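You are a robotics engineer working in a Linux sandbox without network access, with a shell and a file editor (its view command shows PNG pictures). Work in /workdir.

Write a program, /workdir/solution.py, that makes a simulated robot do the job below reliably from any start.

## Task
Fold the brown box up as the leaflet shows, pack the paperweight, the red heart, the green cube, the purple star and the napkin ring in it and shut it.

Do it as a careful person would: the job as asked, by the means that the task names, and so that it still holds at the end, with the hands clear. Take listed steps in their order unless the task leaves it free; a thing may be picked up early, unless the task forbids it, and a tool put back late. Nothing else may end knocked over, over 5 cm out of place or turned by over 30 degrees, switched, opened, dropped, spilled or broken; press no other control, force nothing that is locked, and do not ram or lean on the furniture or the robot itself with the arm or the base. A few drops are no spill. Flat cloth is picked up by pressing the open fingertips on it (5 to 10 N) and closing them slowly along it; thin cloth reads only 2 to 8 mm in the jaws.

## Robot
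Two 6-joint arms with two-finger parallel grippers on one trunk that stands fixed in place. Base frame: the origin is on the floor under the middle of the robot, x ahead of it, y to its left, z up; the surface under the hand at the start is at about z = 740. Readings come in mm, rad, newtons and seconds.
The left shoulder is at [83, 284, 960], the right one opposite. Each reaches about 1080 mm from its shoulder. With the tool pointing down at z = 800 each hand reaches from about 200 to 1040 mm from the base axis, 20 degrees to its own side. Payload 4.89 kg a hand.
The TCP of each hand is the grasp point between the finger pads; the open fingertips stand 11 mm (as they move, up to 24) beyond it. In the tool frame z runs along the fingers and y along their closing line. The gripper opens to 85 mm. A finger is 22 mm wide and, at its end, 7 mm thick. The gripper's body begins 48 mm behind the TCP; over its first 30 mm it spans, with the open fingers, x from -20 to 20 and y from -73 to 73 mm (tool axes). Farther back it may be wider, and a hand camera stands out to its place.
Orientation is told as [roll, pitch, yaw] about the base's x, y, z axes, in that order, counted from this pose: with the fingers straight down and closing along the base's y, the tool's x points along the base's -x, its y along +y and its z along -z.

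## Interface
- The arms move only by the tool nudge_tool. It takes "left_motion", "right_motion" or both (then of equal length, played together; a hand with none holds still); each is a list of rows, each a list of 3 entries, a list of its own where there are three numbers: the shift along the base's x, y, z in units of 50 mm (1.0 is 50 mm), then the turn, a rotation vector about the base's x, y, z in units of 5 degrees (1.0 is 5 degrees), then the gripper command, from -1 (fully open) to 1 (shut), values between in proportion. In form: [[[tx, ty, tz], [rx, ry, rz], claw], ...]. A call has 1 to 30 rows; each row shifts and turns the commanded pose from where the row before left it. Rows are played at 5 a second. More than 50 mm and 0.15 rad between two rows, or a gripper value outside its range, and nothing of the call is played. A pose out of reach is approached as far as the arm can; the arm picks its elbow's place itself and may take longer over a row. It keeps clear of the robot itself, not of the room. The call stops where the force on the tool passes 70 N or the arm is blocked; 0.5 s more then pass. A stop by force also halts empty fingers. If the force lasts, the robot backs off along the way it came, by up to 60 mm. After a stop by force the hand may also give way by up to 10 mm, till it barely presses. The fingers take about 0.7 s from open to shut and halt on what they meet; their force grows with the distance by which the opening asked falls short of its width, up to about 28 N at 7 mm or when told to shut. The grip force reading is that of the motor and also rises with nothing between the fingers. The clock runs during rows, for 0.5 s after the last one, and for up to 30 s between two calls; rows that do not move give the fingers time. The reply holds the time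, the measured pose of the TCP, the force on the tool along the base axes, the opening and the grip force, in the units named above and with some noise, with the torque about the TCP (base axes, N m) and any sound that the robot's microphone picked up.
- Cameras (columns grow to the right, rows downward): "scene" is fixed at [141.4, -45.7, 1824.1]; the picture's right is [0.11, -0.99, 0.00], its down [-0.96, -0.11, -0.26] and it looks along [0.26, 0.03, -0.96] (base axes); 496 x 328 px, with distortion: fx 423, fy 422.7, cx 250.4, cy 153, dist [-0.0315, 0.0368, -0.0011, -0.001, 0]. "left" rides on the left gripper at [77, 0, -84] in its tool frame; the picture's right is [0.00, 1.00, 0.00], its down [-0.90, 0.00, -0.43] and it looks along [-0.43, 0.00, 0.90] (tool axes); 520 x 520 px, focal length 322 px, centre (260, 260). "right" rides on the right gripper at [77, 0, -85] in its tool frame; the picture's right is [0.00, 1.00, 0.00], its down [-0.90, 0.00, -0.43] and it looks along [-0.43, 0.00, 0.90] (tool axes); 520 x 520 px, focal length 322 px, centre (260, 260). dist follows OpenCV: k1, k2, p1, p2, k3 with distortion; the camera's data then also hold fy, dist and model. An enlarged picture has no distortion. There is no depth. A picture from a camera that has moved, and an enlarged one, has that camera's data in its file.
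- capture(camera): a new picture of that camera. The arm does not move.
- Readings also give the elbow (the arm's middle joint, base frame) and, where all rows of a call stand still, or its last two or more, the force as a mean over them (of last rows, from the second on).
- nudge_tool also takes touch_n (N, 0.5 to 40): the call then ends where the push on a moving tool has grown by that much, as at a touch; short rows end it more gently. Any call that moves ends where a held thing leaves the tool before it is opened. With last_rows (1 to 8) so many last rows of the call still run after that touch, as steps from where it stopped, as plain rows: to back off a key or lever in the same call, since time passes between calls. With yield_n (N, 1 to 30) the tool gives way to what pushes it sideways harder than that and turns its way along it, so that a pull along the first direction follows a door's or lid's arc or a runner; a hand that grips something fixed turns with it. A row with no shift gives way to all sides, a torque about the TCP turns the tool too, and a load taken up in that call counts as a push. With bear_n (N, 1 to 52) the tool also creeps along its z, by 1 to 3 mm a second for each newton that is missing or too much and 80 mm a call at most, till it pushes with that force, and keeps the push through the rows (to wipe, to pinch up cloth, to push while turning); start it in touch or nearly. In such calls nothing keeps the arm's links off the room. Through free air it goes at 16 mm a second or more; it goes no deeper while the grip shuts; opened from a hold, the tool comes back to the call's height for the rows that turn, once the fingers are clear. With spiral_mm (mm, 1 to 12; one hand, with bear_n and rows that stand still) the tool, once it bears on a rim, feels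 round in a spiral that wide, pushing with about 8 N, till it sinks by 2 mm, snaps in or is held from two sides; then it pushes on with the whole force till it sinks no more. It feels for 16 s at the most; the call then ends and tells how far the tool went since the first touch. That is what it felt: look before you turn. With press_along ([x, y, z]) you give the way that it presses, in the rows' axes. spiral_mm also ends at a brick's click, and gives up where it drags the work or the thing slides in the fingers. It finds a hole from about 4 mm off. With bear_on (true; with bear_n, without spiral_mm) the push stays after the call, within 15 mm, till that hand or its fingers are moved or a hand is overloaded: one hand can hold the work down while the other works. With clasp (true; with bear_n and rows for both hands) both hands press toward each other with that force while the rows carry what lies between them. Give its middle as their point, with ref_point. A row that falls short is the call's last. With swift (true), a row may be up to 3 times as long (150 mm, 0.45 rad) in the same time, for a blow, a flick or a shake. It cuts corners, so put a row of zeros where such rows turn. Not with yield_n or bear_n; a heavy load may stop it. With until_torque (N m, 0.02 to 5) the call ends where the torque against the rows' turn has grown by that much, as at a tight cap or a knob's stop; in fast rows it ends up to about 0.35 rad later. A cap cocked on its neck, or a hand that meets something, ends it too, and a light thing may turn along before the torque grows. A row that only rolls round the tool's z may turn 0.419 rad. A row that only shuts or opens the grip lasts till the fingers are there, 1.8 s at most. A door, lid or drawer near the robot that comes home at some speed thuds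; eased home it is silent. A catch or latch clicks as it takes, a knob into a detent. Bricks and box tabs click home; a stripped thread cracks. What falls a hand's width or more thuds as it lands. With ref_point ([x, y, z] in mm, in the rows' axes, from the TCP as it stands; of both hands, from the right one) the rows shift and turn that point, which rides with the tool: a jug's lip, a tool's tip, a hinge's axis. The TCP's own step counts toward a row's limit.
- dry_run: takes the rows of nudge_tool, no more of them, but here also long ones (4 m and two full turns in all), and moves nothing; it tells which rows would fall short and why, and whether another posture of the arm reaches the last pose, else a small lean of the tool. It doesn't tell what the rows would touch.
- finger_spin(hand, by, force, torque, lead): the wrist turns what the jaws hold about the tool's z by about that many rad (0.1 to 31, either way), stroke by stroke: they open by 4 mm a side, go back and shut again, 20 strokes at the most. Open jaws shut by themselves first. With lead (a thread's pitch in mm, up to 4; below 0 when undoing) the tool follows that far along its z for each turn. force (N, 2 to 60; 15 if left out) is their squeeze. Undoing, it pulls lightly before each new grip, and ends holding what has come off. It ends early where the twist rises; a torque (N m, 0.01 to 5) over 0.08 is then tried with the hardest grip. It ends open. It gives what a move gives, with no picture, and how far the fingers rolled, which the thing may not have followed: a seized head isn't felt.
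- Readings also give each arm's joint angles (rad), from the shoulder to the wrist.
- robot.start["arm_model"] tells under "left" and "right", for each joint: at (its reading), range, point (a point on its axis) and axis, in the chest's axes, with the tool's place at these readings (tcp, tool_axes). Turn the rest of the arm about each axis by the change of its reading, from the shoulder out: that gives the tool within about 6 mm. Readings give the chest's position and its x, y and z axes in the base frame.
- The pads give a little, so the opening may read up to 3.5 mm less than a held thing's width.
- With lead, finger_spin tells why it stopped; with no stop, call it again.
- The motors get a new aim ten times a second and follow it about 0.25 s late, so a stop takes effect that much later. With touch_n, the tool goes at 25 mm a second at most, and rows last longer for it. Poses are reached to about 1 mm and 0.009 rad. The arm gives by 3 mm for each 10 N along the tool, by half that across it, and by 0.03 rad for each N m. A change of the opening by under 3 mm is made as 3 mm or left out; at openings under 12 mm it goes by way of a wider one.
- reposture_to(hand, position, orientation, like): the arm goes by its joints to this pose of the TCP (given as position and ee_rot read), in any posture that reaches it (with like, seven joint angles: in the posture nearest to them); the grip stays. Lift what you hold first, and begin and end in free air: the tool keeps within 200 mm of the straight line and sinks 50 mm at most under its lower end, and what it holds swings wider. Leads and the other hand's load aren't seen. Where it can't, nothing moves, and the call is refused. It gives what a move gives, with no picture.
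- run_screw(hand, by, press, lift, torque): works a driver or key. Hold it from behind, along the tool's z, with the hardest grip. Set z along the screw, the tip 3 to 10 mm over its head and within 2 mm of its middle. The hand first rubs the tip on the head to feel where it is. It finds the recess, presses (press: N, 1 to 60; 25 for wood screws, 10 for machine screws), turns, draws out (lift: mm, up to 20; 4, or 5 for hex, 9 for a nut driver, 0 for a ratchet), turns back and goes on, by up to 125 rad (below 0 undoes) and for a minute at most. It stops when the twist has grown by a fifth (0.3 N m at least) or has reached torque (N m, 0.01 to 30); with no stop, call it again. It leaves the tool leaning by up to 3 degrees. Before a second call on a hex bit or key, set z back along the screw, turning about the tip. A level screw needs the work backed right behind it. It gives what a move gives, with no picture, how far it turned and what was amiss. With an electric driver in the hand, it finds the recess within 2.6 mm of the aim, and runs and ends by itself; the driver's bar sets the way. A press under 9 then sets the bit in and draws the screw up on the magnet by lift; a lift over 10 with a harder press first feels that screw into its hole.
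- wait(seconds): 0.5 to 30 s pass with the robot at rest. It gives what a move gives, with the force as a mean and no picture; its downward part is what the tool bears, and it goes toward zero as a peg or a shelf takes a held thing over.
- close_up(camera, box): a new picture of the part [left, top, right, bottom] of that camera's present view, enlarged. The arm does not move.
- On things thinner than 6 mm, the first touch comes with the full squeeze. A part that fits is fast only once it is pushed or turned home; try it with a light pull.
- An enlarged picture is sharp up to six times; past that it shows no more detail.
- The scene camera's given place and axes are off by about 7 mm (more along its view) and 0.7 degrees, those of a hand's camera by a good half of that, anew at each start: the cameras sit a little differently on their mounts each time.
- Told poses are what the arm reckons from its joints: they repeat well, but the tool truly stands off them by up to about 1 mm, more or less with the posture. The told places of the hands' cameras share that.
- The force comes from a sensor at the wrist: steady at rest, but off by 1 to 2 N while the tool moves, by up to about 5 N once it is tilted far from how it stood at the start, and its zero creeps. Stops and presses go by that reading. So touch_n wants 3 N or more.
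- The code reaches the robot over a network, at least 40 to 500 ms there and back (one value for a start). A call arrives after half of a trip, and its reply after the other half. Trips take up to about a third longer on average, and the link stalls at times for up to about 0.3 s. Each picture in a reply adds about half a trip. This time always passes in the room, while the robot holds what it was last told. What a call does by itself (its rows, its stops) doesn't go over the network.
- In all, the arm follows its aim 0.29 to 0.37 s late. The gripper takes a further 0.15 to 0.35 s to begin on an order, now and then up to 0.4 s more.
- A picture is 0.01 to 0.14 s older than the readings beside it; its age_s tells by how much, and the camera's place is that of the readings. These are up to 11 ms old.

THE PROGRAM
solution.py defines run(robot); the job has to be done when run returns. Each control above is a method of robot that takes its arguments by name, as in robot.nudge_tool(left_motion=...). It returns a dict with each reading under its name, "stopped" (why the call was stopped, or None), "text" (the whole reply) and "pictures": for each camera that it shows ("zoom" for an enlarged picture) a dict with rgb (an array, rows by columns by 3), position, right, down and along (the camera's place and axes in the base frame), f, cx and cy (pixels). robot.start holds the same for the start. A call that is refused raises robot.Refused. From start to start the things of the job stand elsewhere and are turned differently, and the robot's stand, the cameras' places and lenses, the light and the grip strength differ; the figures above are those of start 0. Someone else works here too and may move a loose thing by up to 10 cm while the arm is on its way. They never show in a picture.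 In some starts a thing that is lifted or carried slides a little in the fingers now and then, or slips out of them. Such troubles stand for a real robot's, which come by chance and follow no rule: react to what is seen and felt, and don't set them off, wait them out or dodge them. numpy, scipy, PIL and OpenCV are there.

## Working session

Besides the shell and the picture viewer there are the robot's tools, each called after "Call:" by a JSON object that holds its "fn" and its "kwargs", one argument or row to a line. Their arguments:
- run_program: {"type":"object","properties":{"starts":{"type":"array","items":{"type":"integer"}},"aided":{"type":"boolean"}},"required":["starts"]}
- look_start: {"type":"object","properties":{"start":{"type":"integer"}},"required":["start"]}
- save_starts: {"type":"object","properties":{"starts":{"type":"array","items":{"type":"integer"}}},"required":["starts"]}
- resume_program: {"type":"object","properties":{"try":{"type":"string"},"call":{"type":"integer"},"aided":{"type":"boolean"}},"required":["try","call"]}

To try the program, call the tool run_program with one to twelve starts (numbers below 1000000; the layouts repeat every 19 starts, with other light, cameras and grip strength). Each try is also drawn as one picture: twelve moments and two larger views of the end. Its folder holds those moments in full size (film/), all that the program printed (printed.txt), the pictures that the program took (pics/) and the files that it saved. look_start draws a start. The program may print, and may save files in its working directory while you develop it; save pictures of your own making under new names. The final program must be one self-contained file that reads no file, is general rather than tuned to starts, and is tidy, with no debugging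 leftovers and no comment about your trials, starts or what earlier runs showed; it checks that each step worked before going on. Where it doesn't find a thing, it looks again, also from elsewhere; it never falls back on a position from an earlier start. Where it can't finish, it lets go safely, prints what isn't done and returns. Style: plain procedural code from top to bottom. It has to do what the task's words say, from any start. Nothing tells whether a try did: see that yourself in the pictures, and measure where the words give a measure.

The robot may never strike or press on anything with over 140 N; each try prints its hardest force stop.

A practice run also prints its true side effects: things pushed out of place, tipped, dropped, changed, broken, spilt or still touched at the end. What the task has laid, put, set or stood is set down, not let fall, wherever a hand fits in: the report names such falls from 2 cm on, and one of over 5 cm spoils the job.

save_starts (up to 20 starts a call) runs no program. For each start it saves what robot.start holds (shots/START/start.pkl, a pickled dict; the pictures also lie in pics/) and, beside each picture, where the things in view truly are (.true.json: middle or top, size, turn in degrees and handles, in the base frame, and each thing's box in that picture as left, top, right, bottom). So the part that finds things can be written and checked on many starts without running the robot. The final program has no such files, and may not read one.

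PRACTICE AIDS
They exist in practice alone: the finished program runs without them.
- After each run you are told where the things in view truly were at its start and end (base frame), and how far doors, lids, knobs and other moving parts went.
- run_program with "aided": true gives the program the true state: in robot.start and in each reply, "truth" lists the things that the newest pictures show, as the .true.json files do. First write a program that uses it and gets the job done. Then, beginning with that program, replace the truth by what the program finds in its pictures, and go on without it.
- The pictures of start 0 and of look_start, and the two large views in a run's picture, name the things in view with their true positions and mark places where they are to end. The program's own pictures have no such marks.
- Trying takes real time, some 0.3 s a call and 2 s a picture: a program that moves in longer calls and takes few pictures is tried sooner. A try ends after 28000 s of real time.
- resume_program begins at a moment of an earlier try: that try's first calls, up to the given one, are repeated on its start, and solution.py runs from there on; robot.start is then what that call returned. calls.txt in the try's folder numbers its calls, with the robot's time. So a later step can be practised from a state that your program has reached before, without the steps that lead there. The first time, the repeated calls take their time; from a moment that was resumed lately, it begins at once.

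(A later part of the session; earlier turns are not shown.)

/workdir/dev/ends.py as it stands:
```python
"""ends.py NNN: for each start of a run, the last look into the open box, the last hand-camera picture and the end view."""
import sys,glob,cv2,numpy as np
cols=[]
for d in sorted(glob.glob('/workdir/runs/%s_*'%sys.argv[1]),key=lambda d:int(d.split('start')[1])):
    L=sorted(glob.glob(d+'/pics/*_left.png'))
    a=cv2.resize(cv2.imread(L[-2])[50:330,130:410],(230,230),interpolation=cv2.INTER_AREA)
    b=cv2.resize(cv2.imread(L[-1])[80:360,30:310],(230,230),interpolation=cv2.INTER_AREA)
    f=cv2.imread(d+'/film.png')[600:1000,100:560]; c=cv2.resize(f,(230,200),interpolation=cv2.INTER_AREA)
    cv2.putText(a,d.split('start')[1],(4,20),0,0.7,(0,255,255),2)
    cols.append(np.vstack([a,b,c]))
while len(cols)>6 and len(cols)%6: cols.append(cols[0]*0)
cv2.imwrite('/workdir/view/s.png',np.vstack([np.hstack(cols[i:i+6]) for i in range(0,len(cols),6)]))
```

View /workdir/view/s.png

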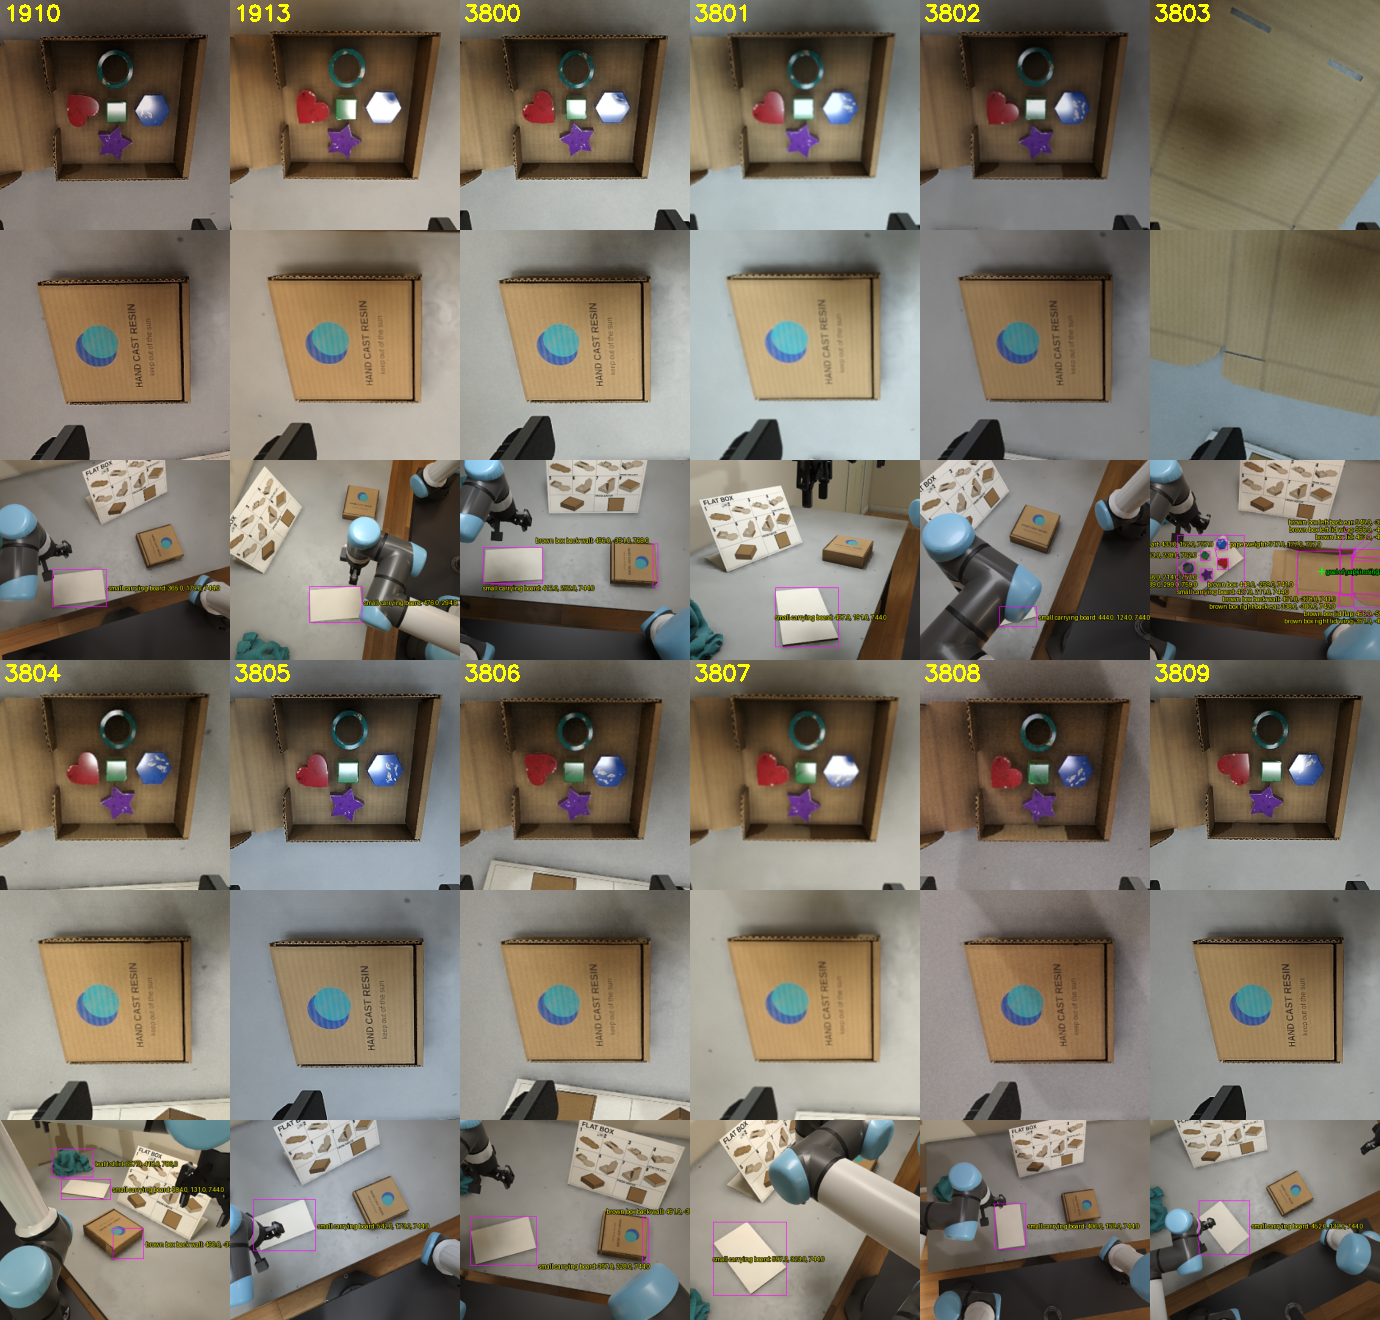

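Call:
{"fn": "run_program", "kwargs": {
  "starts": [3811,3812,3813,3814,3815,3816,3817,3818,5700,5701,5702,5703]
}}

```text
start 3811: the program ran to its end; ended at 1043 s after 393 calls; force stops 0; side effects: none; picture: runs/086_start3811/film.png
truly, at the start (base frame, mm): brown box middle [440.0, -99.0, 741.0], turned -148.0 degrees; paperweight middle [492.0, 177.0, 757.0], turned -79.0 degrees; brown box inside top [441.0, -100.0, 743.0], turned -148.0 degrees; red heart middle [521.0, 260.0, 757.0], turned -68.0 degrees; green cube middle [579.0, 193.0, 762.0], turned -57.0 degrees; purple star middle [610.0, 278.0, 757.0], turned -46.0 degrees; napkin ring middle [666.0, 209.0, 759.0], turned -35.0 degrees; brown box left back ear middle [599.0, -138.0, 741.0], turned to 0.0 degrees (shut 90.0, open 0.0); brown box left side middle [536.0, -38.0, 741.0], turned to 0.0 degrees (shut 90.0, open 0.0); teal t-shirt middle [707.0, 568.0, 786.0], its own corners (two of the hem, then the upper outer ends) [[712.0, 596.0, 786.0], [614.0, 558.0, 741.0], [690.0, 594.0, 741.0], [780.0, 449.0, 741.0]], the middle of its top edge [695.0, 539.0, 747.0], 12% lying open; brown box back wall middle [504.0, -199.0, 741.0], turned to -0.0 degrees (shut 90.0, open 0.0); brown box left lid wing middle [653.0, -242.0, 741.0], turned to 0.0 degrees (shut 90.0, open 0.0); brown box left front ear middle [473.0, 61.0, 741.0], turned to -0.0 degrees (shut 90.0, open 0.0); brown box lid middle [564.0, -294.0, 741.0], turned to 0.0 degrees (shut 90.0, open 0.0); brown box front wall middle [377.0, 1.0, 741.0], turned to -0.0 degrees (shut 90.0, open 0.0); box leaflet middle [841.0, -56.0, 873.0], turned -95.0 degrees
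truly, at the end (base frame, mm): brown box middle [450.0, -259.0, 741.0], turned -179.0 degrees; small carrying board middle [572.0, 231.0, 744.0], turned -79.0 degrees; brown box back wall middle [452.0, -352.0, 768.0], turned to 87.9 degrees (shut 90.0, open 0.0)
truly, parts that move: brown box left back ear turns from 90 (shut) to 0 (open) degrees: 0 at the start, -27.9 to 157.9 on the way, 91.9 at the end; brown box left side turns from 90 (shut) to 0 (open) degrees: 0 at the start, 0 to 146.8 on the way, 89.5 at the end; brown box back wall turns from 90 (shut) to 0 (open) degrees: -0 at the start, -0.2 to 90.6 on the way, 87.9 at the end; brown box left lid wing turns from 90 (shut) to 0 (open) degrees: 0 at the start, 0 to 157.6 on the way, 92.4 at the end; brown box left front ear turns from 90 (shut) to 0 (open) degrees: -0 at the start, -27.9 to 157.7 on the way, 89.6 at the end; brown box lid turns from 90 (shut) to 0 (open) degrees: 0 at the start, -1.4 to 93 on the way, 93 at the end; brown box front wall turns from 90 (shut) to 0 (open) degrees: -0 at the start, -0 to 92 on the way, 89.5 at the end; brown box right lid wing turns from 90 (shut) to 0 (open) degrees: 0 at the start, 0 to 154.8 on the way, 90.7 at the end
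The box is folded, packed and shut.

start 3812: the program ran to its end; ended at 876 s after 365 calls; force stops 0; side effects: none; picture: runs/086_start3812/film.png
truly, at the start (base frame, mm): brown box middle [326.0, -185.0, 741.0], turned 177.0 degrees; paperweight middle [403.0, 153.0, 757.0], turned -124.0 degrees; brown box inside top [326.0, -187.0, 743.0], turned 177.0 degrees; red heart middle [481.0, 192.0, 757.0], turned -113.0 degrees; green cube middle [476.0, 104.0, 762.0], turned -102.0 degrees; purple star middle [558.0, 142.0, 757.0], turned -91.0 degrees; napkin ring middle [549.0, 55.0, 759.0], turned -80.0 degrees; teal t-shirt middle [657.0, 418.0, 786.0], its own corners (two of the hem, then the upper outer ends) [[662.0, 446.0, 786.0], [564.0, 408.0, 741.0], [640.0, 444.0, 741.0], [730.0, 299.0, 741.0]], the middle of its top edge [645.0, 389.0, 747.0], 12% lying open; brown box left front ear middle [445.0, -73.0, 741.0], turned to -0.0 degrees (shut 90.0, open 0.0); brown box left side middle [439.0, -191.0, 741.0], turned to -0.0 degrees (shut 90.0, open 0.0); small carrying board middle [497.0, 135.0, 744.0], turned -124.0 degrees; box leaflet middle [827.0, -176.0, 873.0], turned -92.0 degrees; brown box left back ear middle [434.0, -308.0, 741.0], turned to 0.0 degrees (shut 90.0, open 0.0); brown box front wall middle [332.0, -67.0, 741.0], turned to -0.0 degrees (shut 90.0, open 0.0); brown box wall top middle [334.0, -37.0, 741.0], turned to -0.0 degrees (shut 90.0, open 0.0); brown box inner wall middle [335.0, -8.0, 741.0], turned to -0.0 degrees (shut 90.0, open 0.0)
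truly, at the end (base frame, mm): brown box middle [453.0, -257.0, 741.0], turned -178.0 degrees; small carrying board middle [497.0, 135.0, 744.0], turned -124.0 degrees; brown box back wall middle [456.0, -350.0, 768.0], turned to 87.7 degrees (shut 90.0, open 0.0); brown box right back ear middle [398.0, -347.0, 768.0], turned to 89.5 degrees (shut 90.0, open 0.0); teal t-shirt middle [657.0, 418.0, 786.0], its own corners (two of the hem, then the upper outer ends) [[662.0, 446.0, 786.0], [564.0, 408.0, 741.0], [640.0, 444.0, 741.0], [730.0, 299.0, 741.0]], the middle of its top edge [645.0, 389.0, 747.0], 12% lying open
truly, parts that move: brown box left front ear turns from 90 (shut) to 0 (open) degrees: -0 at the start, -25.9 to 157.8 on the way, 89.6 at the end; brown box left side turns from 90 (shut) to 0 (open) degrees: -0 at the start, -0 to 145.7 on the way, 89.5 at the end; brown box left back ear turns from 90 (shut) to 0 (open) degrees: 0 at the start, -25.9 to 158.7 on the way, 89.5 at the end; brown box front wall turns from 90 (shut) to 0 (open) degrees: -0 at the start, -0 to 92.9 on the way, 89.5 at the end; brown box wall top turns from 90 (shut) to 0 (open) degrees: -0 at the start, -0 to 92.1 on the way, 86.6 at the end; brown box inner wall turns from 90 (shut) to 0 (open) degrees: -0 at the start, -0 to 123.6 on the way, 92.6 at the end; brown box lid flap turns from 90 (shut) to 0 (open) degrees: 0 at the start, 0 to 108.8 on the way, 86.4 at the end; brown box left lid wing turns from 90 (shut) to 0 (open) degrees: 0 at the start, 0 to 155.7 on the way, 90.7 at the end
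The box is folded, packed and shut.

start 3813: the program ran to its end; ended at 916 s after 365 calls; force stops 0; side effects: none; picture: runs/086_start3813/film.png
truly, at the start (base frame, mm): brown box middle [550.0, -73.0, 741.0], turned -154.0 degrees; paperweight middle [550.0, 355.0, 757.0], turned 106.0 degrees; brown box inside top [551.0, -74.0, 743.0], turned -154.0 degrees; red heart middle [530.0, 270.0, 757.0], turned 117.0 degrees; green cube middle [466.0, 331.0, 762.0], turned 128.0 degrees; purple star middle [443.0, 244.0, 757.0], turned 139.0 degrees; napkin ring middle [381.0, 306.0, 759.0], turned 150.0 degrees; brown box left side middle [652.0, -23.0, 741.0], turned to 0.0 degrees (shut 90.0, open 0.0); brown box back wall middle [601.0, -179.0, 741.0], turned to -0.0 degrees (shut 90.0, open 0.0); brown box left back ear middle [703.0, -129.0, 741.0], turned to 0.0 degrees (shut 90.0, open 0.0); brown box front wall middle [498.0, 34.0, 741.0], turned to -0.0 degrees (shut 90.0, open 0.0); brown box left front ear middle [600.0, 82.0, 741.0], turned to -0.0 degrees (shut 90.0, open 0.0); brown box right side middle [448.0, -122.0, 741.0], turned to 0.0 degrees (shut 90.0, open 0.0); brown box wall top middle [485.0, 60.0, 741.0], turned to -0.0 degrees (shut 90.0, open 0.0); brown box right back ear middle [500.0, -228.0, 741.0], turned to 0.0 degrees (shut 90.0, open 0.0); brown box inner wall middle [472.0, 87.0, 741.0], turned to -0.0 degrees (shut 90.0, open 0.0)
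truly, at the end (base frame, mm): brown box middle [451.0, -261.0, 741.0], turned -179.0 degrees; small carrying board middle [476.0, 294.0, 744.0], turned 106.0 degrees; brown box back wall middle [452.0, -354.0, 768.0], turned to 87.7 degrees (shut 90.0, open 0.0)
truly, parts that move: brown box left side turns from 90 (shut) to 0 (open) degrees: 0 at the start, 0 to 146.7 on the way, 89.5 at the end; brown box back wall turns from 90 (shut) to 0 (open) degrees: -0 at the start, -0.4 to 90.5 on the way, 87.7 at the end; brown box left back ear turns from 90 (shut) to 0 (open) degrees: 0 at the start, -27.9 to 157.4 on the way, 89.5 at the end; brown box front wall turns from 90 (shut) to 0 (open) degrees: -0 at the start, -0 to 93.1 on the way, 89.5 at the end; brown box left front ear turns from 90 (shut) to 0 (open) degrees: -0 at the start, -27.9 to 158.1 on the way, 89.6 at the end; brown box right side turns from 90 (shut) to 0 (open) degrees: 0 at the start, 0 to 144.1 on the way, 89.5 at the end; brown box wall top turns from 90 (shut) to 0 (open) degrees: -0 at the start, -0 to 92.5 on the way, 87.1 at the end; brown box right back ear turns from 90 (shut) to 0 (open) degrees: 0 at the start, -21.6 to 159.4 on the way, 89.6 at the end
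The box is folded, packed and shut.

start 3814: the program ran to its end; ended at 945 s after 388 calls; force stops 0; side effects: none; picture: runs/086_start3814/film.png
truly, at the start (base frame, mm): brown box middle [475.0, -246.0, 741.0], turned -154.0 degrees; paperweight middle [449.0, 40.0, 757.0], turned -9.0 degrees; brown box inside top [476.0, -247.0, 743.0], turned -154.0 degrees; red heart middle [381.0, 94.0, 757.0], turned 2.0 degrees; green cube middle [463.0, 127.0, 762.0], turned 13.0 degrees; purple star middle [393.0, 184.0, 757.0], turned 24.0 degrees; napkin ring middle [476.0, 214.0, 759.0], turned 35.0 degrees; teal t-shirt middle [707.0, 468.0, 786.0], its own corners (two of the hem, then the upper outer ends) [[712.0, 496.0, 786.0], [614.0, 458.0, 741.0], [690.0, 494.0, 741.0], [780.0, 349.0, 741.0]], the middle of its top edge [695.0, 439.0, 747.0], 12% lying open; brown box left side middle [577.0, -196.0, 741.0], turned to 0.0 degrees (shut 90.0, open 0.0); brown box left front ear middle [526.0, -91.0, 741.0], turned to -0.0 degrees (shut 90.0, open 0.0); brown box front wall middle [424.0, -139.0, 741.0], turned to -0.0 degrees (shut 90.0, open 0.0); brown box wall top middle [411.0, -112.0, 741.0], turned to -0.0 degrees (shut 90.0, open 0.0); brown box left back ear middle [628.0, -302.0, 741.0], turned to 0.0 degrees (shut 90.0, open 0.0); box leaflet middle [790.0, -206.0, 873.0], turned -86.0 degrees; brown box back wall middle [527.0, -352.0, 741.0], turned to -0.0 degrees (shut 90.0, open 0.0); brown box inner wall middle [398.0, -86.0, 741.0], turned to -0.0 degrees (shut 90.0, open 0.0)
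truly, at the end (base frame, mm): brown box middle [451.0, -254.0, 741.0], turned -180.0 degrees; small carrying board middle [425.0, 132.0, 744.0], turned -9.0 degrees; brown box back wall middle [452.0, -347.0, 768.0], turned to 87.7 degrees (shut 90.0, open 0.0)
truly, parts that move: brown box left side turns from 90 (shut) to 0 (open) degrees: 0 at the start, 0 to 146.7 on the way, 89.4 at the end; brown box left front ear turns from 90 (shut) to 0 (open) degrees: -0 at the start, -27.9 to 157.8 on the way, 89.6 at the end; brown box front wall turns from 90 (shut) to 0 (open) degrees: -0 at the start, -0 to 92.7 on the way, 89.5 at the end; brown box wall top turns from 90 (shut) to 0 (open) degrees: -0 at the start, -0 to 92 on the way, 86.5 at the end; brown box left back ear turns from 90 (shut) to 0 (open) degrees: 0 at the start, -27.9 to 158 on the way, 90.1 at the end; brown box back wall turns from 90 (shut) to 0 (open) degrees: -0 at the start, -0.3 to 90.5 on the way, 87.7 at the end; brown box inner wall turns from 90 (shut) to 0 (open) degrees: -0 at the start, -0 to 122.5 on the way, 92.7 at the end; brown box right lid wing turns from 90 (shut) to 0 (open) degrees: 0 at the start, 0 to 154.3 on the way, 90.3 at the end
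The box is folded, packed and shut.

start 3815: the program ran to its end; ended at 913 s after 365 calls; force stops 0; side effects: none; picture: runs/086_start3815/film.png
truly, at the start (base frame, mm): brown box middle [428.0, -198.0, 741.0], turned 147.0 degrees; paperweight middle [599.0, 207.0, 757.0], turned 68.0 degrees; brown box inside top [427.0, -199.0, 743.0], turned 147.0 degrees; red heart middle [530.0, 153.0, 757.0], turned 79.0 degrees; green cube middle [518.0, 240.0, 762.0], turned 90.0 degrees; purple star middle [446.0, 187.0, 757.0], turned 101.0 degrees; napkin ring middle [437.0, 274.0, 759.0], turned 112.0 degrees; brown box left side middle [523.0, -259.0, 741.0], turned to -0.0 degrees (shut 90.0, open 0.0); brown box left front ear middle [587.0, -161.0, 741.0], turned to -0.0 degrees (shut 90.0, open 0.0); box leaflet middle [798.0, -90.0, 873.0], turned -88.0 degrees; brown box left back ear middle [459.0, -358.0, 741.0], turned to 0.0 degrees (shut 90.0, open 0.0); teal t-shirt middle [657.0, 518.0, 786.0], its own corners (two of the hem, then the upper outer ends) [[662.0, 546.0, 786.0], [564.0, 508.0, 741.0], [640.0, 544.0, 741.0], [730.0, 399.0, 741.0]], the middle of its top edge [645.0, 489.0, 747.0], 12% lying open; brown box front wall middle [493.0, -99.0, 741.0], turned to -0.0 degrees (shut 90.0, open 0.0); brown box wall top middle [509.0, -73.0, 741.0], turned to -0.0 degrees (shut 90.0, open 0.0); brown box inner wall middle [525.0, -49.0, 741.0], turned to -0.0 degrees (shut 90.0, open 0.0); small carrying board middle [503.0, 205.0, 744.0], turned 68.0 degrees
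truly, at the end (base frame, mm): brown box middle [453.0, -259.0, 741.0], turned -178.0 degrees; small carrying board middle [503.0, 205.0, 744.0], turned 68.0 degrees; brown box back wall middle [456.0, -352.0, 768.0], turned to 87.7 degrees (shut 90.0, open 0.0)
truly, parts that move: brown box left side turns from 90 (shut) to 0 (open) degrees: -0 at the start, -0 to 145.9 on the way, 89.5 at the end; brown box left front ear turns from 90 (shut) to 0 (open) degrees: -0 at the start, -26.8 to 159.6 on the way, 89.6 at the end; brown box left back ear turns from 90 (shut) to 0 (open) degrees: 0 at the start, -26.7 to 158.9 on the way, 89.8 at the end; brown box front wall turns from 90 (shut) to 0 (open) degrees: -0 at the start, -0 to 92.9 on the way, 89.5 at the end; brown box wall top turns from 90 (shut) to 0 (open) degrees: -0 at the start, -0 to 92 on the way, 86.1 at the end; brown box inner wall turns from 90 (shut) to 0 (open) degrees: -0 at the start, -0 to 122.5 on the way, 93.1 at the end; brown box left lid wing turns from 90 (shut) to 0 (open) degrees: 0 at the start, 0 to 154.9 on the way, 90.7 at the end; brown box lid flap turns from 90 (shut) to 0 (open) degrees: 0 at the start, 0 to 106.4 on the way, 86.4 at the end
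The box is folded, packed and shut.

start 3816: the program ran to its end; ended at 919 s after 387 calls; force stops 0; side effects: none; picture: runs/086_start3816/film.png
truly, at the start (base frame, mm): brown box middle [422.0, -279.0, 741.0], turned -165.0 degrees; paperweight middle [552.0, 273.0, 757.0], turned -165.0 degrees; brown box inside top [422.0, -281.0, 743.0], turned -165.0 degrees; red heart middle [636.0, 250.0, 757.0], turned -154.0 degrees; green cube middle [574.0, 188.0, 762.0], turned -143.0 degrees; purple star middle [660.0, 163.0, 757.0], turned -132.0 degrees; napkin ring middle [596.0, 103.0, 759.0], turned -121.0 degrees; box leaflet middle [735.0, -203.0, 873.0], turned -81.0 degrees; brown box left side middle [531.0, -249.0, 741.0], turned to -0.0 degrees (shut 90.0, open 0.0); brown box left front ear middle [500.0, -136.0, 741.0], turned to -0.0 degrees (shut 90.0, open 0.0); brown box left back ear middle [562.0, -362.0, 741.0], turned to 0.0 degrees (shut 90.0, open 0.0); brown box front wall middle [391.0, -165.0, 741.0], turned to -0.0 degrees (shut 90.0, open 0.0); brown box wall top middle [383.0, -136.0, 741.0], turned to -0.0 degrees (shut 90.0, open 0.0); brown box back wall middle [453.0, -393.0, 741.0], turned to -0.0 degrees (shut 90.0, open 0.0); brown box inner wall middle [375.0, -108.0, 741.0], turned to -0.0 degrees (shut 90.0, open 0.0); small carrying board middle [611.0, 198.0, 744.0], turned -165.0 degrees
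truly, at the end (base frame, mm): brown box middle [455.0, -257.0, 741.0], turned -177.0 degrees; small carrying board middle [611.0, 198.0, 744.0], turned -165.0 degrees; brown box back wall middle [459.0, -349.0, 768.0], turned to 87.9 degrees (shut 90.0, open 0.0); brown box right back ear middle [401.0, -346.0, 768.0], turned to 91.7 degrees (shut 90.0, open 0.0)
truly, parts that move: brown box left side turns from 90 (shut) to 0 (open) degrees: -0 at the start, -0 to 145.4 on the way, 89.4 at the end; brown box left front ear turns from 90 (shut) to 0 (open) degrees: -0 at the start, -25.2 to 158.4 on the way, 89.6 at the end; brown box left back ear turns from 90 (shut) to 0 (open) degrees: 0 at the start, -25.2 to 158.7 on the way, 91.4 at the end; brown box front wall turns from 90 (shut) to 0 (open) degrees: -0 at the start, -0 to 91.8 on the way, 89.5 at the end; brown box wall top turns from 90 (shut) to 0 (open) degrees: -0 at the start, -0 to 92.3 on the way, 87.1 at the end; brown box back wall turns from 90 (shut) to 0 (open) degrees: -0 at the start, -0.2 to 90.5 on the way, 87.9 at the end; brown box inner wall turns from 90 (shut) to 0 (open) degrees: -0 at the start, -0 to 123.9 on the way, 92.1 at the end; brown box right lid wing turns from 90 (shut) to 0 (open) degrees: 0 at the start, 0 to 153 on the way, 89.4 at the end
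The box is folded, packed and shut.

start 3817: the program ran to its end; ended at 918 s after 390 calls; force stops 0; side effects: none; picture: runs/086_start3817/film.png
truly, at the start (base frame, mm): brown box middle [374.0, -252.0, 741.0], turned -160.0 degrees; paperweight middle [609.0, 160.0, 757.0], turned 75.0 degrees; brown box inside top [375.0, -254.0, 743.0], turned -160.0 degrees; red heart middle [547.0, 98.0, 757.0], turned 86.0 degrees; green cube middle [524.0, 183.0, 762.0], turned 97.0 degrees; purple star middle [459.0, 120.0, 757.0], turned 108.0 degrees; napkin ring middle [439.0, 206.0, 759.0], turned 119.0 degrees; box leaflet middle [706.0, -248.0, 873.0], turned -90.0 degrees; teal t-shirt middle [657.0, 418.0, 786.0], its own corners (two of the hem, then the upper outer ends) [[662.0, 446.0, 786.0], [564.0, 408.0, 741.0], [640.0, 444.0, 741.0], [730.0, 299.0, 741.0]], the middle of its top edge [645.0, 389.0, 747.0], 12% lying open; brown box left back ear middle [521.0, -323.0, 741.0], turned to 0.0 degrees (shut 90.0, open 0.0); small carrying board middle [514.0, 146.0, 744.0], turned 75.0 degrees; brown box left side middle [480.0, -212.0, 741.0], turned to 0.0 degrees (shut 90.0, open 0.0); brown box left lid wing middle [553.0, -436.0, 741.0], turned to 0.0 degrees (shut 90.0, open 0.0); brown box back wall middle [416.0, -363.0, 741.0], turned to -0.0 degrees (shut 90.0, open 0.0); brown box left front ear middle [439.0, -102.0, 741.0], turned to -0.0 degrees (shut 90.0, open 0.0); brown box lid middle [455.0, -469.0, 741.0], turned to 0.0 degrees (shut 90.0, open 0.0)
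truly, at the end (base frame, mm): brown box middle [456.0, -261.0, 741.0], turned -178.0 degrees; small carrying board middle [514.0, 146.0, 744.0], turned 75.0 degrees; brown box right back ear middle [402.0, -352.0, 768.0], turned to 89.5 degrees (shut 90.0, open 0.0); brown box back wall middle [460.0, -354.0, 768.0], turned to 87.7 degrees (shut 90.0, open 0.0); teal t-shirt middle [657.0, 418.0, 786.0], its own corners (two of the hem, then the upper outer ends) [[662.0, 446.0, 786.0], [564.0, 408.0, 741.0], [640.0, 444.0, 741.0], [730.0, 299.0, 741.0]], the middle of its top edge [645.0, 389.0, 747.0], 12% lying open
truly, parts that move: brown box left back ear turns from 90 (shut) to 0 (open) degrees: 0 at the start, -26.6 to 157.5 on the way, 89.5 at the end; brown box left side turns from 90 (shut) to 0 (open) degrees: 0 at the start, 0 to 145.9 on the way, 89.5 at the end; brown box left lid wing turns from 90 (shut) to 0 (open) degrees: 0 at the start, 0 to 156.4 on the way, 91 at the end; brown box back wall turns from 90 (shut) to 0 (open) degrees: -0 at the start, -0.6 to 90.5 on the way, 87.7 at the end; brown box left front ear turns from 90 (shut) to 0 (open) degrees: -0 at the start, -26.7 to 159.1 on the way, 89.6 at the end; brown box lid turns from 90 (shut) to 0 (open) degrees: 0 at the start, -1.4 to 93.5 on the way, 93.5 at the end; brown box lid flap turns from 90 (shut) to 0 (open) degrees: 0 at the start, 0 to 104.5 on the way, 86.3 at the end; brown box right lid wing turns from 90 (shut) to 0 (open) degrees: 0 at the start, 0 to 153.3 on the way, 89.3 at the end
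The box is folded, packed and shut.

start 3818: the program ran to its end; ended at 905 s after 371 calls; force stops 0; side effects: none; picture: runs/086_start3818/film.png
truly, at the start (base frame, mm): brown box middle [501.0, -143.0, 741.0], turned 146.0 degrees; paperweight middle [606.0, 132.0, 757.0], turned -17.0 degrees; brown box inside top [500.0, -144.0, 743.0], turned 146.0 degrees; red heart middle [546.0, 195.0, 757.0], turned -6.0 degrees; green cube middle [631.0, 216.0, 762.0], turned 5.0 degrees; purple star middle [570.0, 283.0, 757.0], turned 16.0 degrees; napkin ring middle [657.0, 300.0, 759.0], turned 27.0 degrees; teal t-shirt middle [707.0, 518.0, 786.0], its own corners (two of the hem, then the upper outer ends) [[712.0, 546.0, 786.0], [614.0, 508.0, 741.0], [690.0, 544.0, 741.0], [780.0, 399.0, 741.0]], the middle of its top edge [695.0, 489.0, 747.0], 12% lying open; small carrying board middle [595.0, 227.0, 744.0], turned -17.0 degrees; brown box front wall middle [567.0, -45.0, 741.0], turned to -0.0 degrees (shut 90.0, open 0.0); brown box left side middle [594.0, -206.0, 741.0], turned to 0.0 degrees (shut 90.0, open 0.0); brown box wall top middle [584.0, -20.0, 741.0], turned to -0.0 degrees (shut 90.0, open 0.0); brown box left front ear middle [660.0, -109.0, 741.0], turned to -0.0 degrees (shut 90.0, open 0.0); brown box inner wall middle [601.0, 4.0, 741.0], turned to -0.0 degrees (shut 90.0, open 0.0); brown box right side middle [407.0, -79.0, 741.0], turned to 0.0 degrees (shut 90.0, open 0.0); brown box right front ear middle [473.0, 18.0, 741.0], turned to -0.0 degrees (shut 90.0, open 0.0)
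truly, at the end (base frame, mm): brown box middle [452.0, -255.0, 741.0], turned -180.0 degrees; small carrying board middle [595.0, 227.0, 744.0], turned -17.0 degrees; brown box back wall middle [452.0, -348.0, 768.0], turned to 87.9 degrees (shut 90.0, open 0.0); brown box right back ear middle [395.0, -343.0, 768.0], turned to 91.8 degrees (shut 90.0, open 0.0)
truly, parts that move: brown box front wall turns from 90 (shut) to 0 (open) degrees: -0 at the start, -0 to 92.8 on the way, 89.5 at the end; brown box left side turns from 90 (shut) to 0 (open) degrees: 0 at the start, 0 to 146.2 on the way, 89.3 at the end; brown box wall top turns from 90 (shut) to 0 (open) degrees: -0 at the start, -0 to 92.1 on the way, 86.4 at the end; brown box left front ear turns from 90 (shut) to 0 (open) degrees: -0 at the start, -27.5 to 158.1 on the way, 89.6 at the end; brown box inner wall turns from 90 (shut) to 0 (open) degrees: -0 at the start, -1.2 to 122.1 on the way, 92.8 at the end; brown box right side turns from 90 (shut) to 0 (open) degrees: 0 at the start, 0 to 140.9 on the way, 89.3 at the end; brown box right front ear turns from 90 (shut) to 0 (open) degrees: -0 at the start, -12.9 to 158.5 on the way, 89.6 at the end; brown box left lid wing turns from 90 (shut) to 0 (open) degrees: 0 at the start, 0 to 156.3 on the way, 91.3 at the end
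The box is folded, packed and shut.

start 5700: the program ran to its end; ended at 890 s after 373 calls; force stops 0; side effects: none; picture: runs/086_start5700/film.png
truly, at the start (base frame, mm): brown box middle [476.0, -155.0, 741.0], turned -176.0 degrees; paperweight middle [362.0, 334.0, 757.0], turned -172.0 degrees; brown box inside top [476.0, -157.0, 743.0], turned -176.0 degrees; red heart middle [443.0, 301.0, 757.0], turned -161.0 degrees; green cube middle [375.0, 246.0, 762.0], turned -150.0 degrees; purple star middle [458.0, 212.0, 757.0], turned -139.0 degrees; napkin ring middle [387.0, 159.0, 759.0], turned -128.0 degrees; brown box left side middle [589.0, -148.0, 741.0], turned to 0.0 degrees (shut 90.0, open 0.0); brown box left front ear middle [581.0, -31.0, 741.0], turned to -0.0 degrees (shut 90.0, open 0.0); brown box front wall middle [468.0, -37.0, 741.0], turned to -0.0 degrees (shut 90.0, open 0.0); brown box wall top middle [466.0, -8.0, 741.0], turned to -0.0 degrees (shut 90.0, open 0.0); brown box inner wall middle [464.0, 22.0, 741.0], turned to -0.0 degrees (shut 90.0, open 0.0); box leaflet middle [794.0, -71.0, 873.0], turned -85.0 degrees; brown box left back ear middle [596.0, -265.0, 741.0], turned to 0.0 degrees (shut 90.0, open 0.0); brown box back wall middle [483.0, -273.0, 741.0], turned to -0.0 degrees (shut 90.0, open 0.0); brown box right side middle [363.0, -163.0, 741.0], turned to 0.0 degrees (shut 90.0, open 0.0)
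truly, at the end (base frame, mm): brown box middle [451.0, -255.0, 741.0], turned -180.0 degrees; small carrying board middle [412.0, 252.0, 744.0], turned -172.0 degrees; brown box back wall middle [452.0, -348.0, 768.0], turned to 87.7 degrees (shut 90.0, open 0.0)
truly, parts that move: brown box left side turns from 90 (shut) to 0 (open) degrees: 0 at the start, 0 to 145.8 on the way, 89.4 at the end; brown box left front ear turns from 90 (shut) to 0 (open) degrees: -0 at the start, -26.3 to 157.6 on the way, 89.6 at the end; brown box front wall turns from 90 (shut) to 0 (open) degrees: -0 at the start, -0.1 to 91.9 on the way, 89.5 at the end; brown box wall top turns from 90 (shut) to 0 (open) degrees: -0 at the start, -0 to 92.6 on the way, 87 at the end; brown box inner wall turns from 90 (shut) to 0 (open) degrees: -0 at the start, -0 to 123.5 on the way, 92.2 at the end; brown box left back ear turns from 90 (shut) to 0 (open) degrees: 0 at the start, -26.3 to 155.9 on the way, 89.9 at the end; brown box back wall turns from 90 (shut) to 0 (open) degrees: -0 at the start, -0.3 to 90.5 on the way, 87.7 at the end; brown box right side turns from 90 (shut) to 0 (open) degrees: 0 at the start, 0 to 143.2 on the way, 89.5 at the end
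The box is folded, packed and shut.

start 5701: the program ran to its end; ended at 901 s after 381 calls; force stops 0; side effects: none; picture: runs/086_start5701/film.png
truly, at the start (base frame, mm): brown box middle [503.0, -208.0, 741.0], turned 161.0 degrees; paperweight middle [374.0, 239.0, 757.0], turned -144.0 degrees; brown box inside top [503.0, -209.0, 743.0], turned 161.0 degrees; red heart middle [461.0, 249.0, 757.0], turned -133.0 degrees; green cube middle [426.0, 168.0, 762.0], turned -122.0 degrees; purple star middle [516.0, 177.0, 757.0], turned -111.0 degrees; napkin ring middle [478.0, 97.0, 759.0], turned -100.0 degrees; brown box front wall middle [542.0, -96.0, 741.0], turned to -0.0 degrees (shut 90.0, open 0.0); brown box wall top middle [551.0, -68.0, 741.0], turned to -0.0 degrees (shut 90.0, open 0.0); brown box inner wall middle [561.0, -40.0, 741.0], turned to -0.0 degrees (shut 90.0, open 0.0); brown box left front ear middle [648.0, -133.0, 741.0], turned to -0.0 degrees (shut 90.0, open 0.0); brown box right front ear middle [435.0, -60.0, 741.0], turned to -0.0 degrees (shut 90.0, open 0.0); teal t-shirt middle [707.0, 468.0, 786.0], its own corners (two of the hem, then the upper outer ends) [[712.0, 496.0, 786.0], [614.0, 458.0, 741.0], [690.0, 494.0, 741.0], [780.0, 349.0, 741.0]], the middle of its top edge [695.0, 439.0, 747.0], 12% lying open; brown box left side middle [610.0, -244.0, 741.0], turned to 0.0 degrees (shut 90.0, open 0.0); brown box right side middle [396.0, -171.0, 741.0], turned to 0.0 degrees (shut 90.0, open 0.0); box leaflet middle [857.0, -128.0, 873.0], turned -108.0 degrees
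truly, at the end (base frame, mm): brown box middle [451.0, -261.0, 741.0], turned -179.0 degrees; small carrying board middle [457.0, 191.0, 744.0], turned -144.0 degrees; brown box back wall middle [452.0, -354.0, 768.0], turned to 87.7 degrees (shut 90.0, open 0.0); brown box right back ear middle [394.0, -350.0, 768.0], turned to 89.6 degrees (shut 90.0, open 0.0)
truly, parts that move: brown box front wall turns from 90 (shut) to 0 (open) degrees: -0 at the start, -0 to 92.9 on the way, 89.5 at the end; brown box wall top turns from 90 (shut) to 0 (open) degrees: -0 at the start, -0 to 91.5 on the way, 86.2 at the end; brown box inner wall turns from 90 (shut) to 0 (open) degrees: -0 at the start, -0 to 123.3 on the way, 93 at the end; brown box left front ear turns from 90 (shut) to 0 (open) degrees: -0 at the start, -23.9 to 160.3 on the way, 89.6 at the end; brown box right front ear turns from 90 (shut) to 0 (open) degrees: -0 at the start, -20.1 to 159.1 on the way, 89.6 at the end; brown box left side turns from 90 (shut) to 0 (open) degrees: 0 at the start, 0 to 144.9 on the way, 89.4 at the end; brown box right side turns from 90 (shut) to 0 (open) degrees: 0 at the start, 0 to 143.5 on the way, 89.4 at the end; brown box lid flap turns from 90 (shut) to 0 (open) degrees: 0 at the start, 0 to 105.8 on the way, 86.6 at the end
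The box is folded, packed and shut.

start 5702: the program ran to its end; ended at 897 s after 372 calls; force stops 0; side effects: none; picture: runs/086_start5702/film.png
truly, at the start (base frame, mm): brown box middle [414.0, -248.0, 741.0], turned -169.0 degrees; paperweight middle [490.0, 208.0, 757.0], turned 128.0 degrees; brown box inside top [414.0, -250.0, 743.0], turned -169.0 degrees; red heart middle [503.0, 121.0, 757.0], turned 139.0 degrees; green cube middle [421.0, 154.0, 762.0], turned 150.0 degrees; purple star middle [432.0, 65.0, 757.0], turned 161.0 degrees; napkin ring middle [351.0, 100.0, 759.0], turned 172.0 degrees; box leaflet middle [806.0, -243.0, 873.0], turned -100.0 degrees; brown box left back ear middle [546.0, -343.0, 741.0], turned to 0.0 degrees (shut 90.0, open 0.0); brown box left lid wing middle [558.0, -460.0, 741.0], turned to 0.0 degrees (shut 90.0, open 0.0); small carrying board middle [444.0, 124.0, 744.0], turned 128.0 degrees; brown box left side middle [525.0, -227.0, 741.0], turned to -0.0 degrees (shut 90.0, open 0.0); brown box back wall middle [435.0, -364.0, 741.0], turned to -0.0 degrees (shut 90.0, open 0.0); brown box lid middle [456.0, -475.0, 741.0], turned to 0.0 degrees (shut 90.0, open 0.0); brown box left front ear middle [503.0, -111.0, 741.0], turned to -0.0 degrees (shut 90.0, open 0.0); brown box inner wall middle [381.0, -73.0, 741.0], turned to -0.0 degrees (shut 90.0, open 0.0)
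truly, at the end (base frame, mm): brown box middle [453.0, -256.0, 741.0], turned -177.0 degrees; small carrying board middle [444.0, 124.0, 744.0], turned 128.0 degrees; brown box right back ear middle [400.0, -347.0, 768.0], turned to 89.5 degrees (shut 90.0, open 0.0); brown box back wall middle [457.0, -348.0, 768.0], turned to 87.6 degrees (shut 90.0, open 0.0)
truly, parts that move: brown box left back ear turns from 90 (shut) to 0 (open) degrees: 0 at the start, -24.1 to 159.7 on the way, 89.5 at the end; brown box left lid wing turns from 90 (shut) to 0 (open) degrees: 0 at the start, 0 to 154.3 on the way, 89.9 at the end; brown box left side turns from 90 (shut) to 0 (open) degrees: -0 at the start, -0 to 145 on the way, 89.4 at the end; brown box back wall turns from 90 (shut) to 0 (open) degrees: -0 at the start, -0.4 to 90.5 on the way, 87.6 at the end; brown box lid turns from 90 (shut) to 0 (open) degrees: 0 at the start, -1.4 to 93 on the way, 93 at the end; brown box left front ear turns from 90 (shut) to 0 (open) degrees: -0 at the start, -24.2 to 156.7 on the way, 89.6 at the end; brown box inner wall turns from 90 (shut) to 0 (open) degrees: -0 at the start, -0 to 124.2 on the way, 92 at the end; brown box lid flap turns from 90 (shut) to 0 (open) degrees: 0 at the start, 0 to 106.3 on the way, 86.8 at the end
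The box is folded, packed and shut.

start 5703: the program ran to its end; ended at 981 s after 368 calls; force stops 0; side effects: none; picture: runs/086_start5703/film.png
truly, at the start (base frame, mm): brown box middle [436.0, -164.0, 741.0], turned -172.0 degrees; paperweight middle [517.0, 177.0, 757.0], turned 46.0 degrees; brown box inside top [436.0, -166.0, 743.0], turned -172.0 degrees; red heart middle [433.0, 152.0, 757.0], turned 57.0 degrees; green cube middle [453.0, 238.0, 762.0], turned 68.0 degrees; purple star middle [366.0, 214.0, 757.0], turned 79.0 degrees; napkin ring middle [389.0, 299.0, 759.0], turned 90.0 degrees; brown box left side middle [548.0, -149.0, 741.0], turned to 0.0 degrees (shut 90.0, open 0.0); brown box left back ear middle [564.0, -265.0, 741.0], turned to 0.0 degrees (shut 90.0, open 0.0); brown box back wall middle [452.0, -281.0, 741.0], turned to -0.0 degrees (shut 90.0, open 0.0); brown box left front ear middle [532.0, -32.0, 741.0], turned to -0.0 degrees (shut 90.0, open 0.0); small carrying board middle [427.0, 211.0, 744.0], turned 46.0 degrees; box leaflet middle [791.0, -82.0, 873.0], turned -93.0 degrees; brown box front wall middle [420.0, -47.0, 741.0], turned to -0.0 degrees (shut 90.0, open 0.0); brown box wall top middle [415.0, -18.0, 741.0], turned to -0.0 degrees (shut 90.0, open 0.0); brown box right side middle [324.0, -180.0, 741.0], turned to 0.0 degrees (shut 90.0, open 0.0)
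truly, at the end (base frame, mm): brown box middle [456.0, -261.0, 741.0], turned -177.0 degrees; small carrying board middle [427.0, 211.0, 744.0], turned 46.0 degrees; brown box right back ear middle [403.0, -352.0, 768.0], turned to 89.6 degrees (shut 90.0, open 0.0); brown box back wall middle [461.0, -354.0, 768.0], turned to 87.7 degrees (shut 90.0, open 0.0)
truly, parts that move: brown box left side turns from 90 (shut) to 0 (open) degrees: 0 at the start, 0 to 146.2 on the way, 89.5 at the end; brown box left back ear turns from 90 (shut) to 0 (open) degrees: 0 at the start, -27.4 to 158.9 on the way, 89.6 at the end; brown box back wall turns from 90 (shut) to 0 (open) degrees: -0 at the start, -0.2 to 90.5 on the way, 87.7 at the end; brown box left front ear turns from 90 (shut) to 0 (open) degrees: -0 at the start, -27.4 to 159.6 on the way, 89.6 at the end; brown box front wall turns from 90 (shut) to 0 (open) degrees: -0 at the start, -0 to 91.8 on the way, 89.5 at the end; brown box wall top turns from 90 (shut) to 0 (open) degrees: -0 at the start, -0 to 91.7 on the way, 85.9 at the end; brown box right side turns from 90 (shut) to 0 (open) degrees: 0 at the start, 0 to 143.8 on the way, 89.5 at the end; brown box lid flap turns from 90 (shut) to 0 (open) degrees: 0 at the start, 0 to 105.2 on the way, 86.5 at the end
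The box is folded, packed and shut.
```

```bash
cd /workdir; python3 dev/ends.py 086; cat dev/sig.py | head -30; python3 dev/sig.py 086 | cut -c1-420
```

```text
"""sig.py NNN..: the calls of each try in short: moves between pictures/waits."""
import sys,glob
for r in sys.argv[1:]:
  for d in sorted(glob.glob('/workdir/runs/%s_*'%r),key=lambda d:int(d.split('start')[1])):
    out=[];n=0
    for l in open(d+'/calls.txt'):
        k=l.split()[3]
        if k=='nudge_tool': n+=1
        else: out.append((str(n) if n else '')+k[0]); n=0
    print(d.split('start')[1],''.join(out)[16:]+str(n))
3811 c15w3c4c7c6c12w3c2w4w3c4c6c2w4w3c1c12w2c24w1w6c2c4w4c6c11w3c13w3c12w3c4c8c2c1c1c10c1c1c1c7c1c1c1c10c1c1c1c10c1c1c1c10c1c1c1c7c1c1c1c10c1c1c9w3w2c2c1
3812 c12w3c4c7c6c14w3c2w4w3c4c6c2w4w3c1c12w2c24w1w6c2c4w4c6c12w3c12w3c11w3c4c8c2c1c1c1c10c1c1c1c10c1c1c1c10c1c1c1c10c1c1c1c10c1c1c9w3w2c2c1
3813 c14w3c4c7c6c13w3c2w4w3c4c6c2w4w3c1c12w2c24w1w6c2c4w4c6c12w3c12w3c12w3c4c8c2c1c1c10c1c1c1c10c1c1c1c10c1c1c1c10c1c1c1c10c1c1c9w3w2c2c1
3814 c14w3c4c7c6c12w3c2w4w3c4c6c2w4w3c1c12w2c24w1w6c2c4w4c6c13w3c12w3c11w3c4c8c2c1c1c7c1c1c1c10c1c1c1c1c1c10c1c1c1c1c1c1c10c1c1c1c10c1c1c1c10c1c1c9w3w2c2c1
3815 c13w3c4c7c6c15w3c2w4w3c4c6c2w4w3c1c12w2c23w1w6c2c4w4c6c12w3c13w3c11w3c4c8c2c1c1c10c1c1c1c10c1c1c1c10c1c1c1c10c1c1c1c10c1c1c9w3w2c2c1
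3816 c13w3c4c7c6c16w3c2w4w3c4c6c2w4w3c1c12w2c24w1w6c2c4w4c6c13w3c12w3c12w3c4c8c2c1c1c10c1c1c1c8c1c1c1c1c1c10c1c1c1c10c1c1c1c10c1c1c1c10c1c1c9w3w2c2c1
3817 c14w3c4c7c6c17w3c2w4w3c4c6c2w4w3c1c12w2c24w1w6c2c4w4c6c11w3c13w3c13w3c4c8c2c1c1c10c1c1c1c10c1c1c1c10c1c1c1c1c1c1c7c1c1c1c10c1c1c1c10c1c1c9w3w2c2c1
3818 c18w3c4c7c6c12w3c2w4w3c4c6c2w4w3c1c12w2c24w1w6c2c4w4c6c11w3c12w3c11w3c4c8c2c1c1c10c1c1c1c2c1c10c1c1c1c10c1c1c1c10c1c1c1c10c1c1c9w3w2c2c1
5700 c17w3c4c7c6c13w3c2w4w3c4c6c2w4w3c1c14w2c24w1w6c2c4w4c6c11w3c12w3c12w3c4c8c2c1c1c10c1c1c1c10c1c1c1c10c1c1c1c10c1c1c1c1c1c10c1c1c9w3w2c2c1
5701 c16w3c4c7c6c12w3c2w4w3c4c6c2w4w3c1c12w2c24w1w6c2c4w4c6c12w3c12w3c12w3c4c8c2c1c1c10c1c1c1c10c1c1c1c1c1c10c1c1c1c2c1c10c1c1c1c1c1c1c10c1c1c9w3w2c2c1
5702 c13w3c4c7c6c17w3c2w4w3c4c6c2w4w3c1c12w2c24w1w6c2c4w4c6c12w3c12w3c12w3c4c8c2c1c1c10c1c1c1c10c1c1c1c1c1c10c1c1c1c10c1c1c1c10c1c1c9w3w2c2c1
5703 c12w3c4c7c6c15w3c2w4w3c4c6c2w4w3c1c12w2c23w1w6c2c4w4c6c11w3c12w3c13w3c4c8c2c1c1c10c1c1c1c1c1c10c1c1c1c10c1c1c1c10c1c1c1c10c1c1c9w3w2c2c1
```

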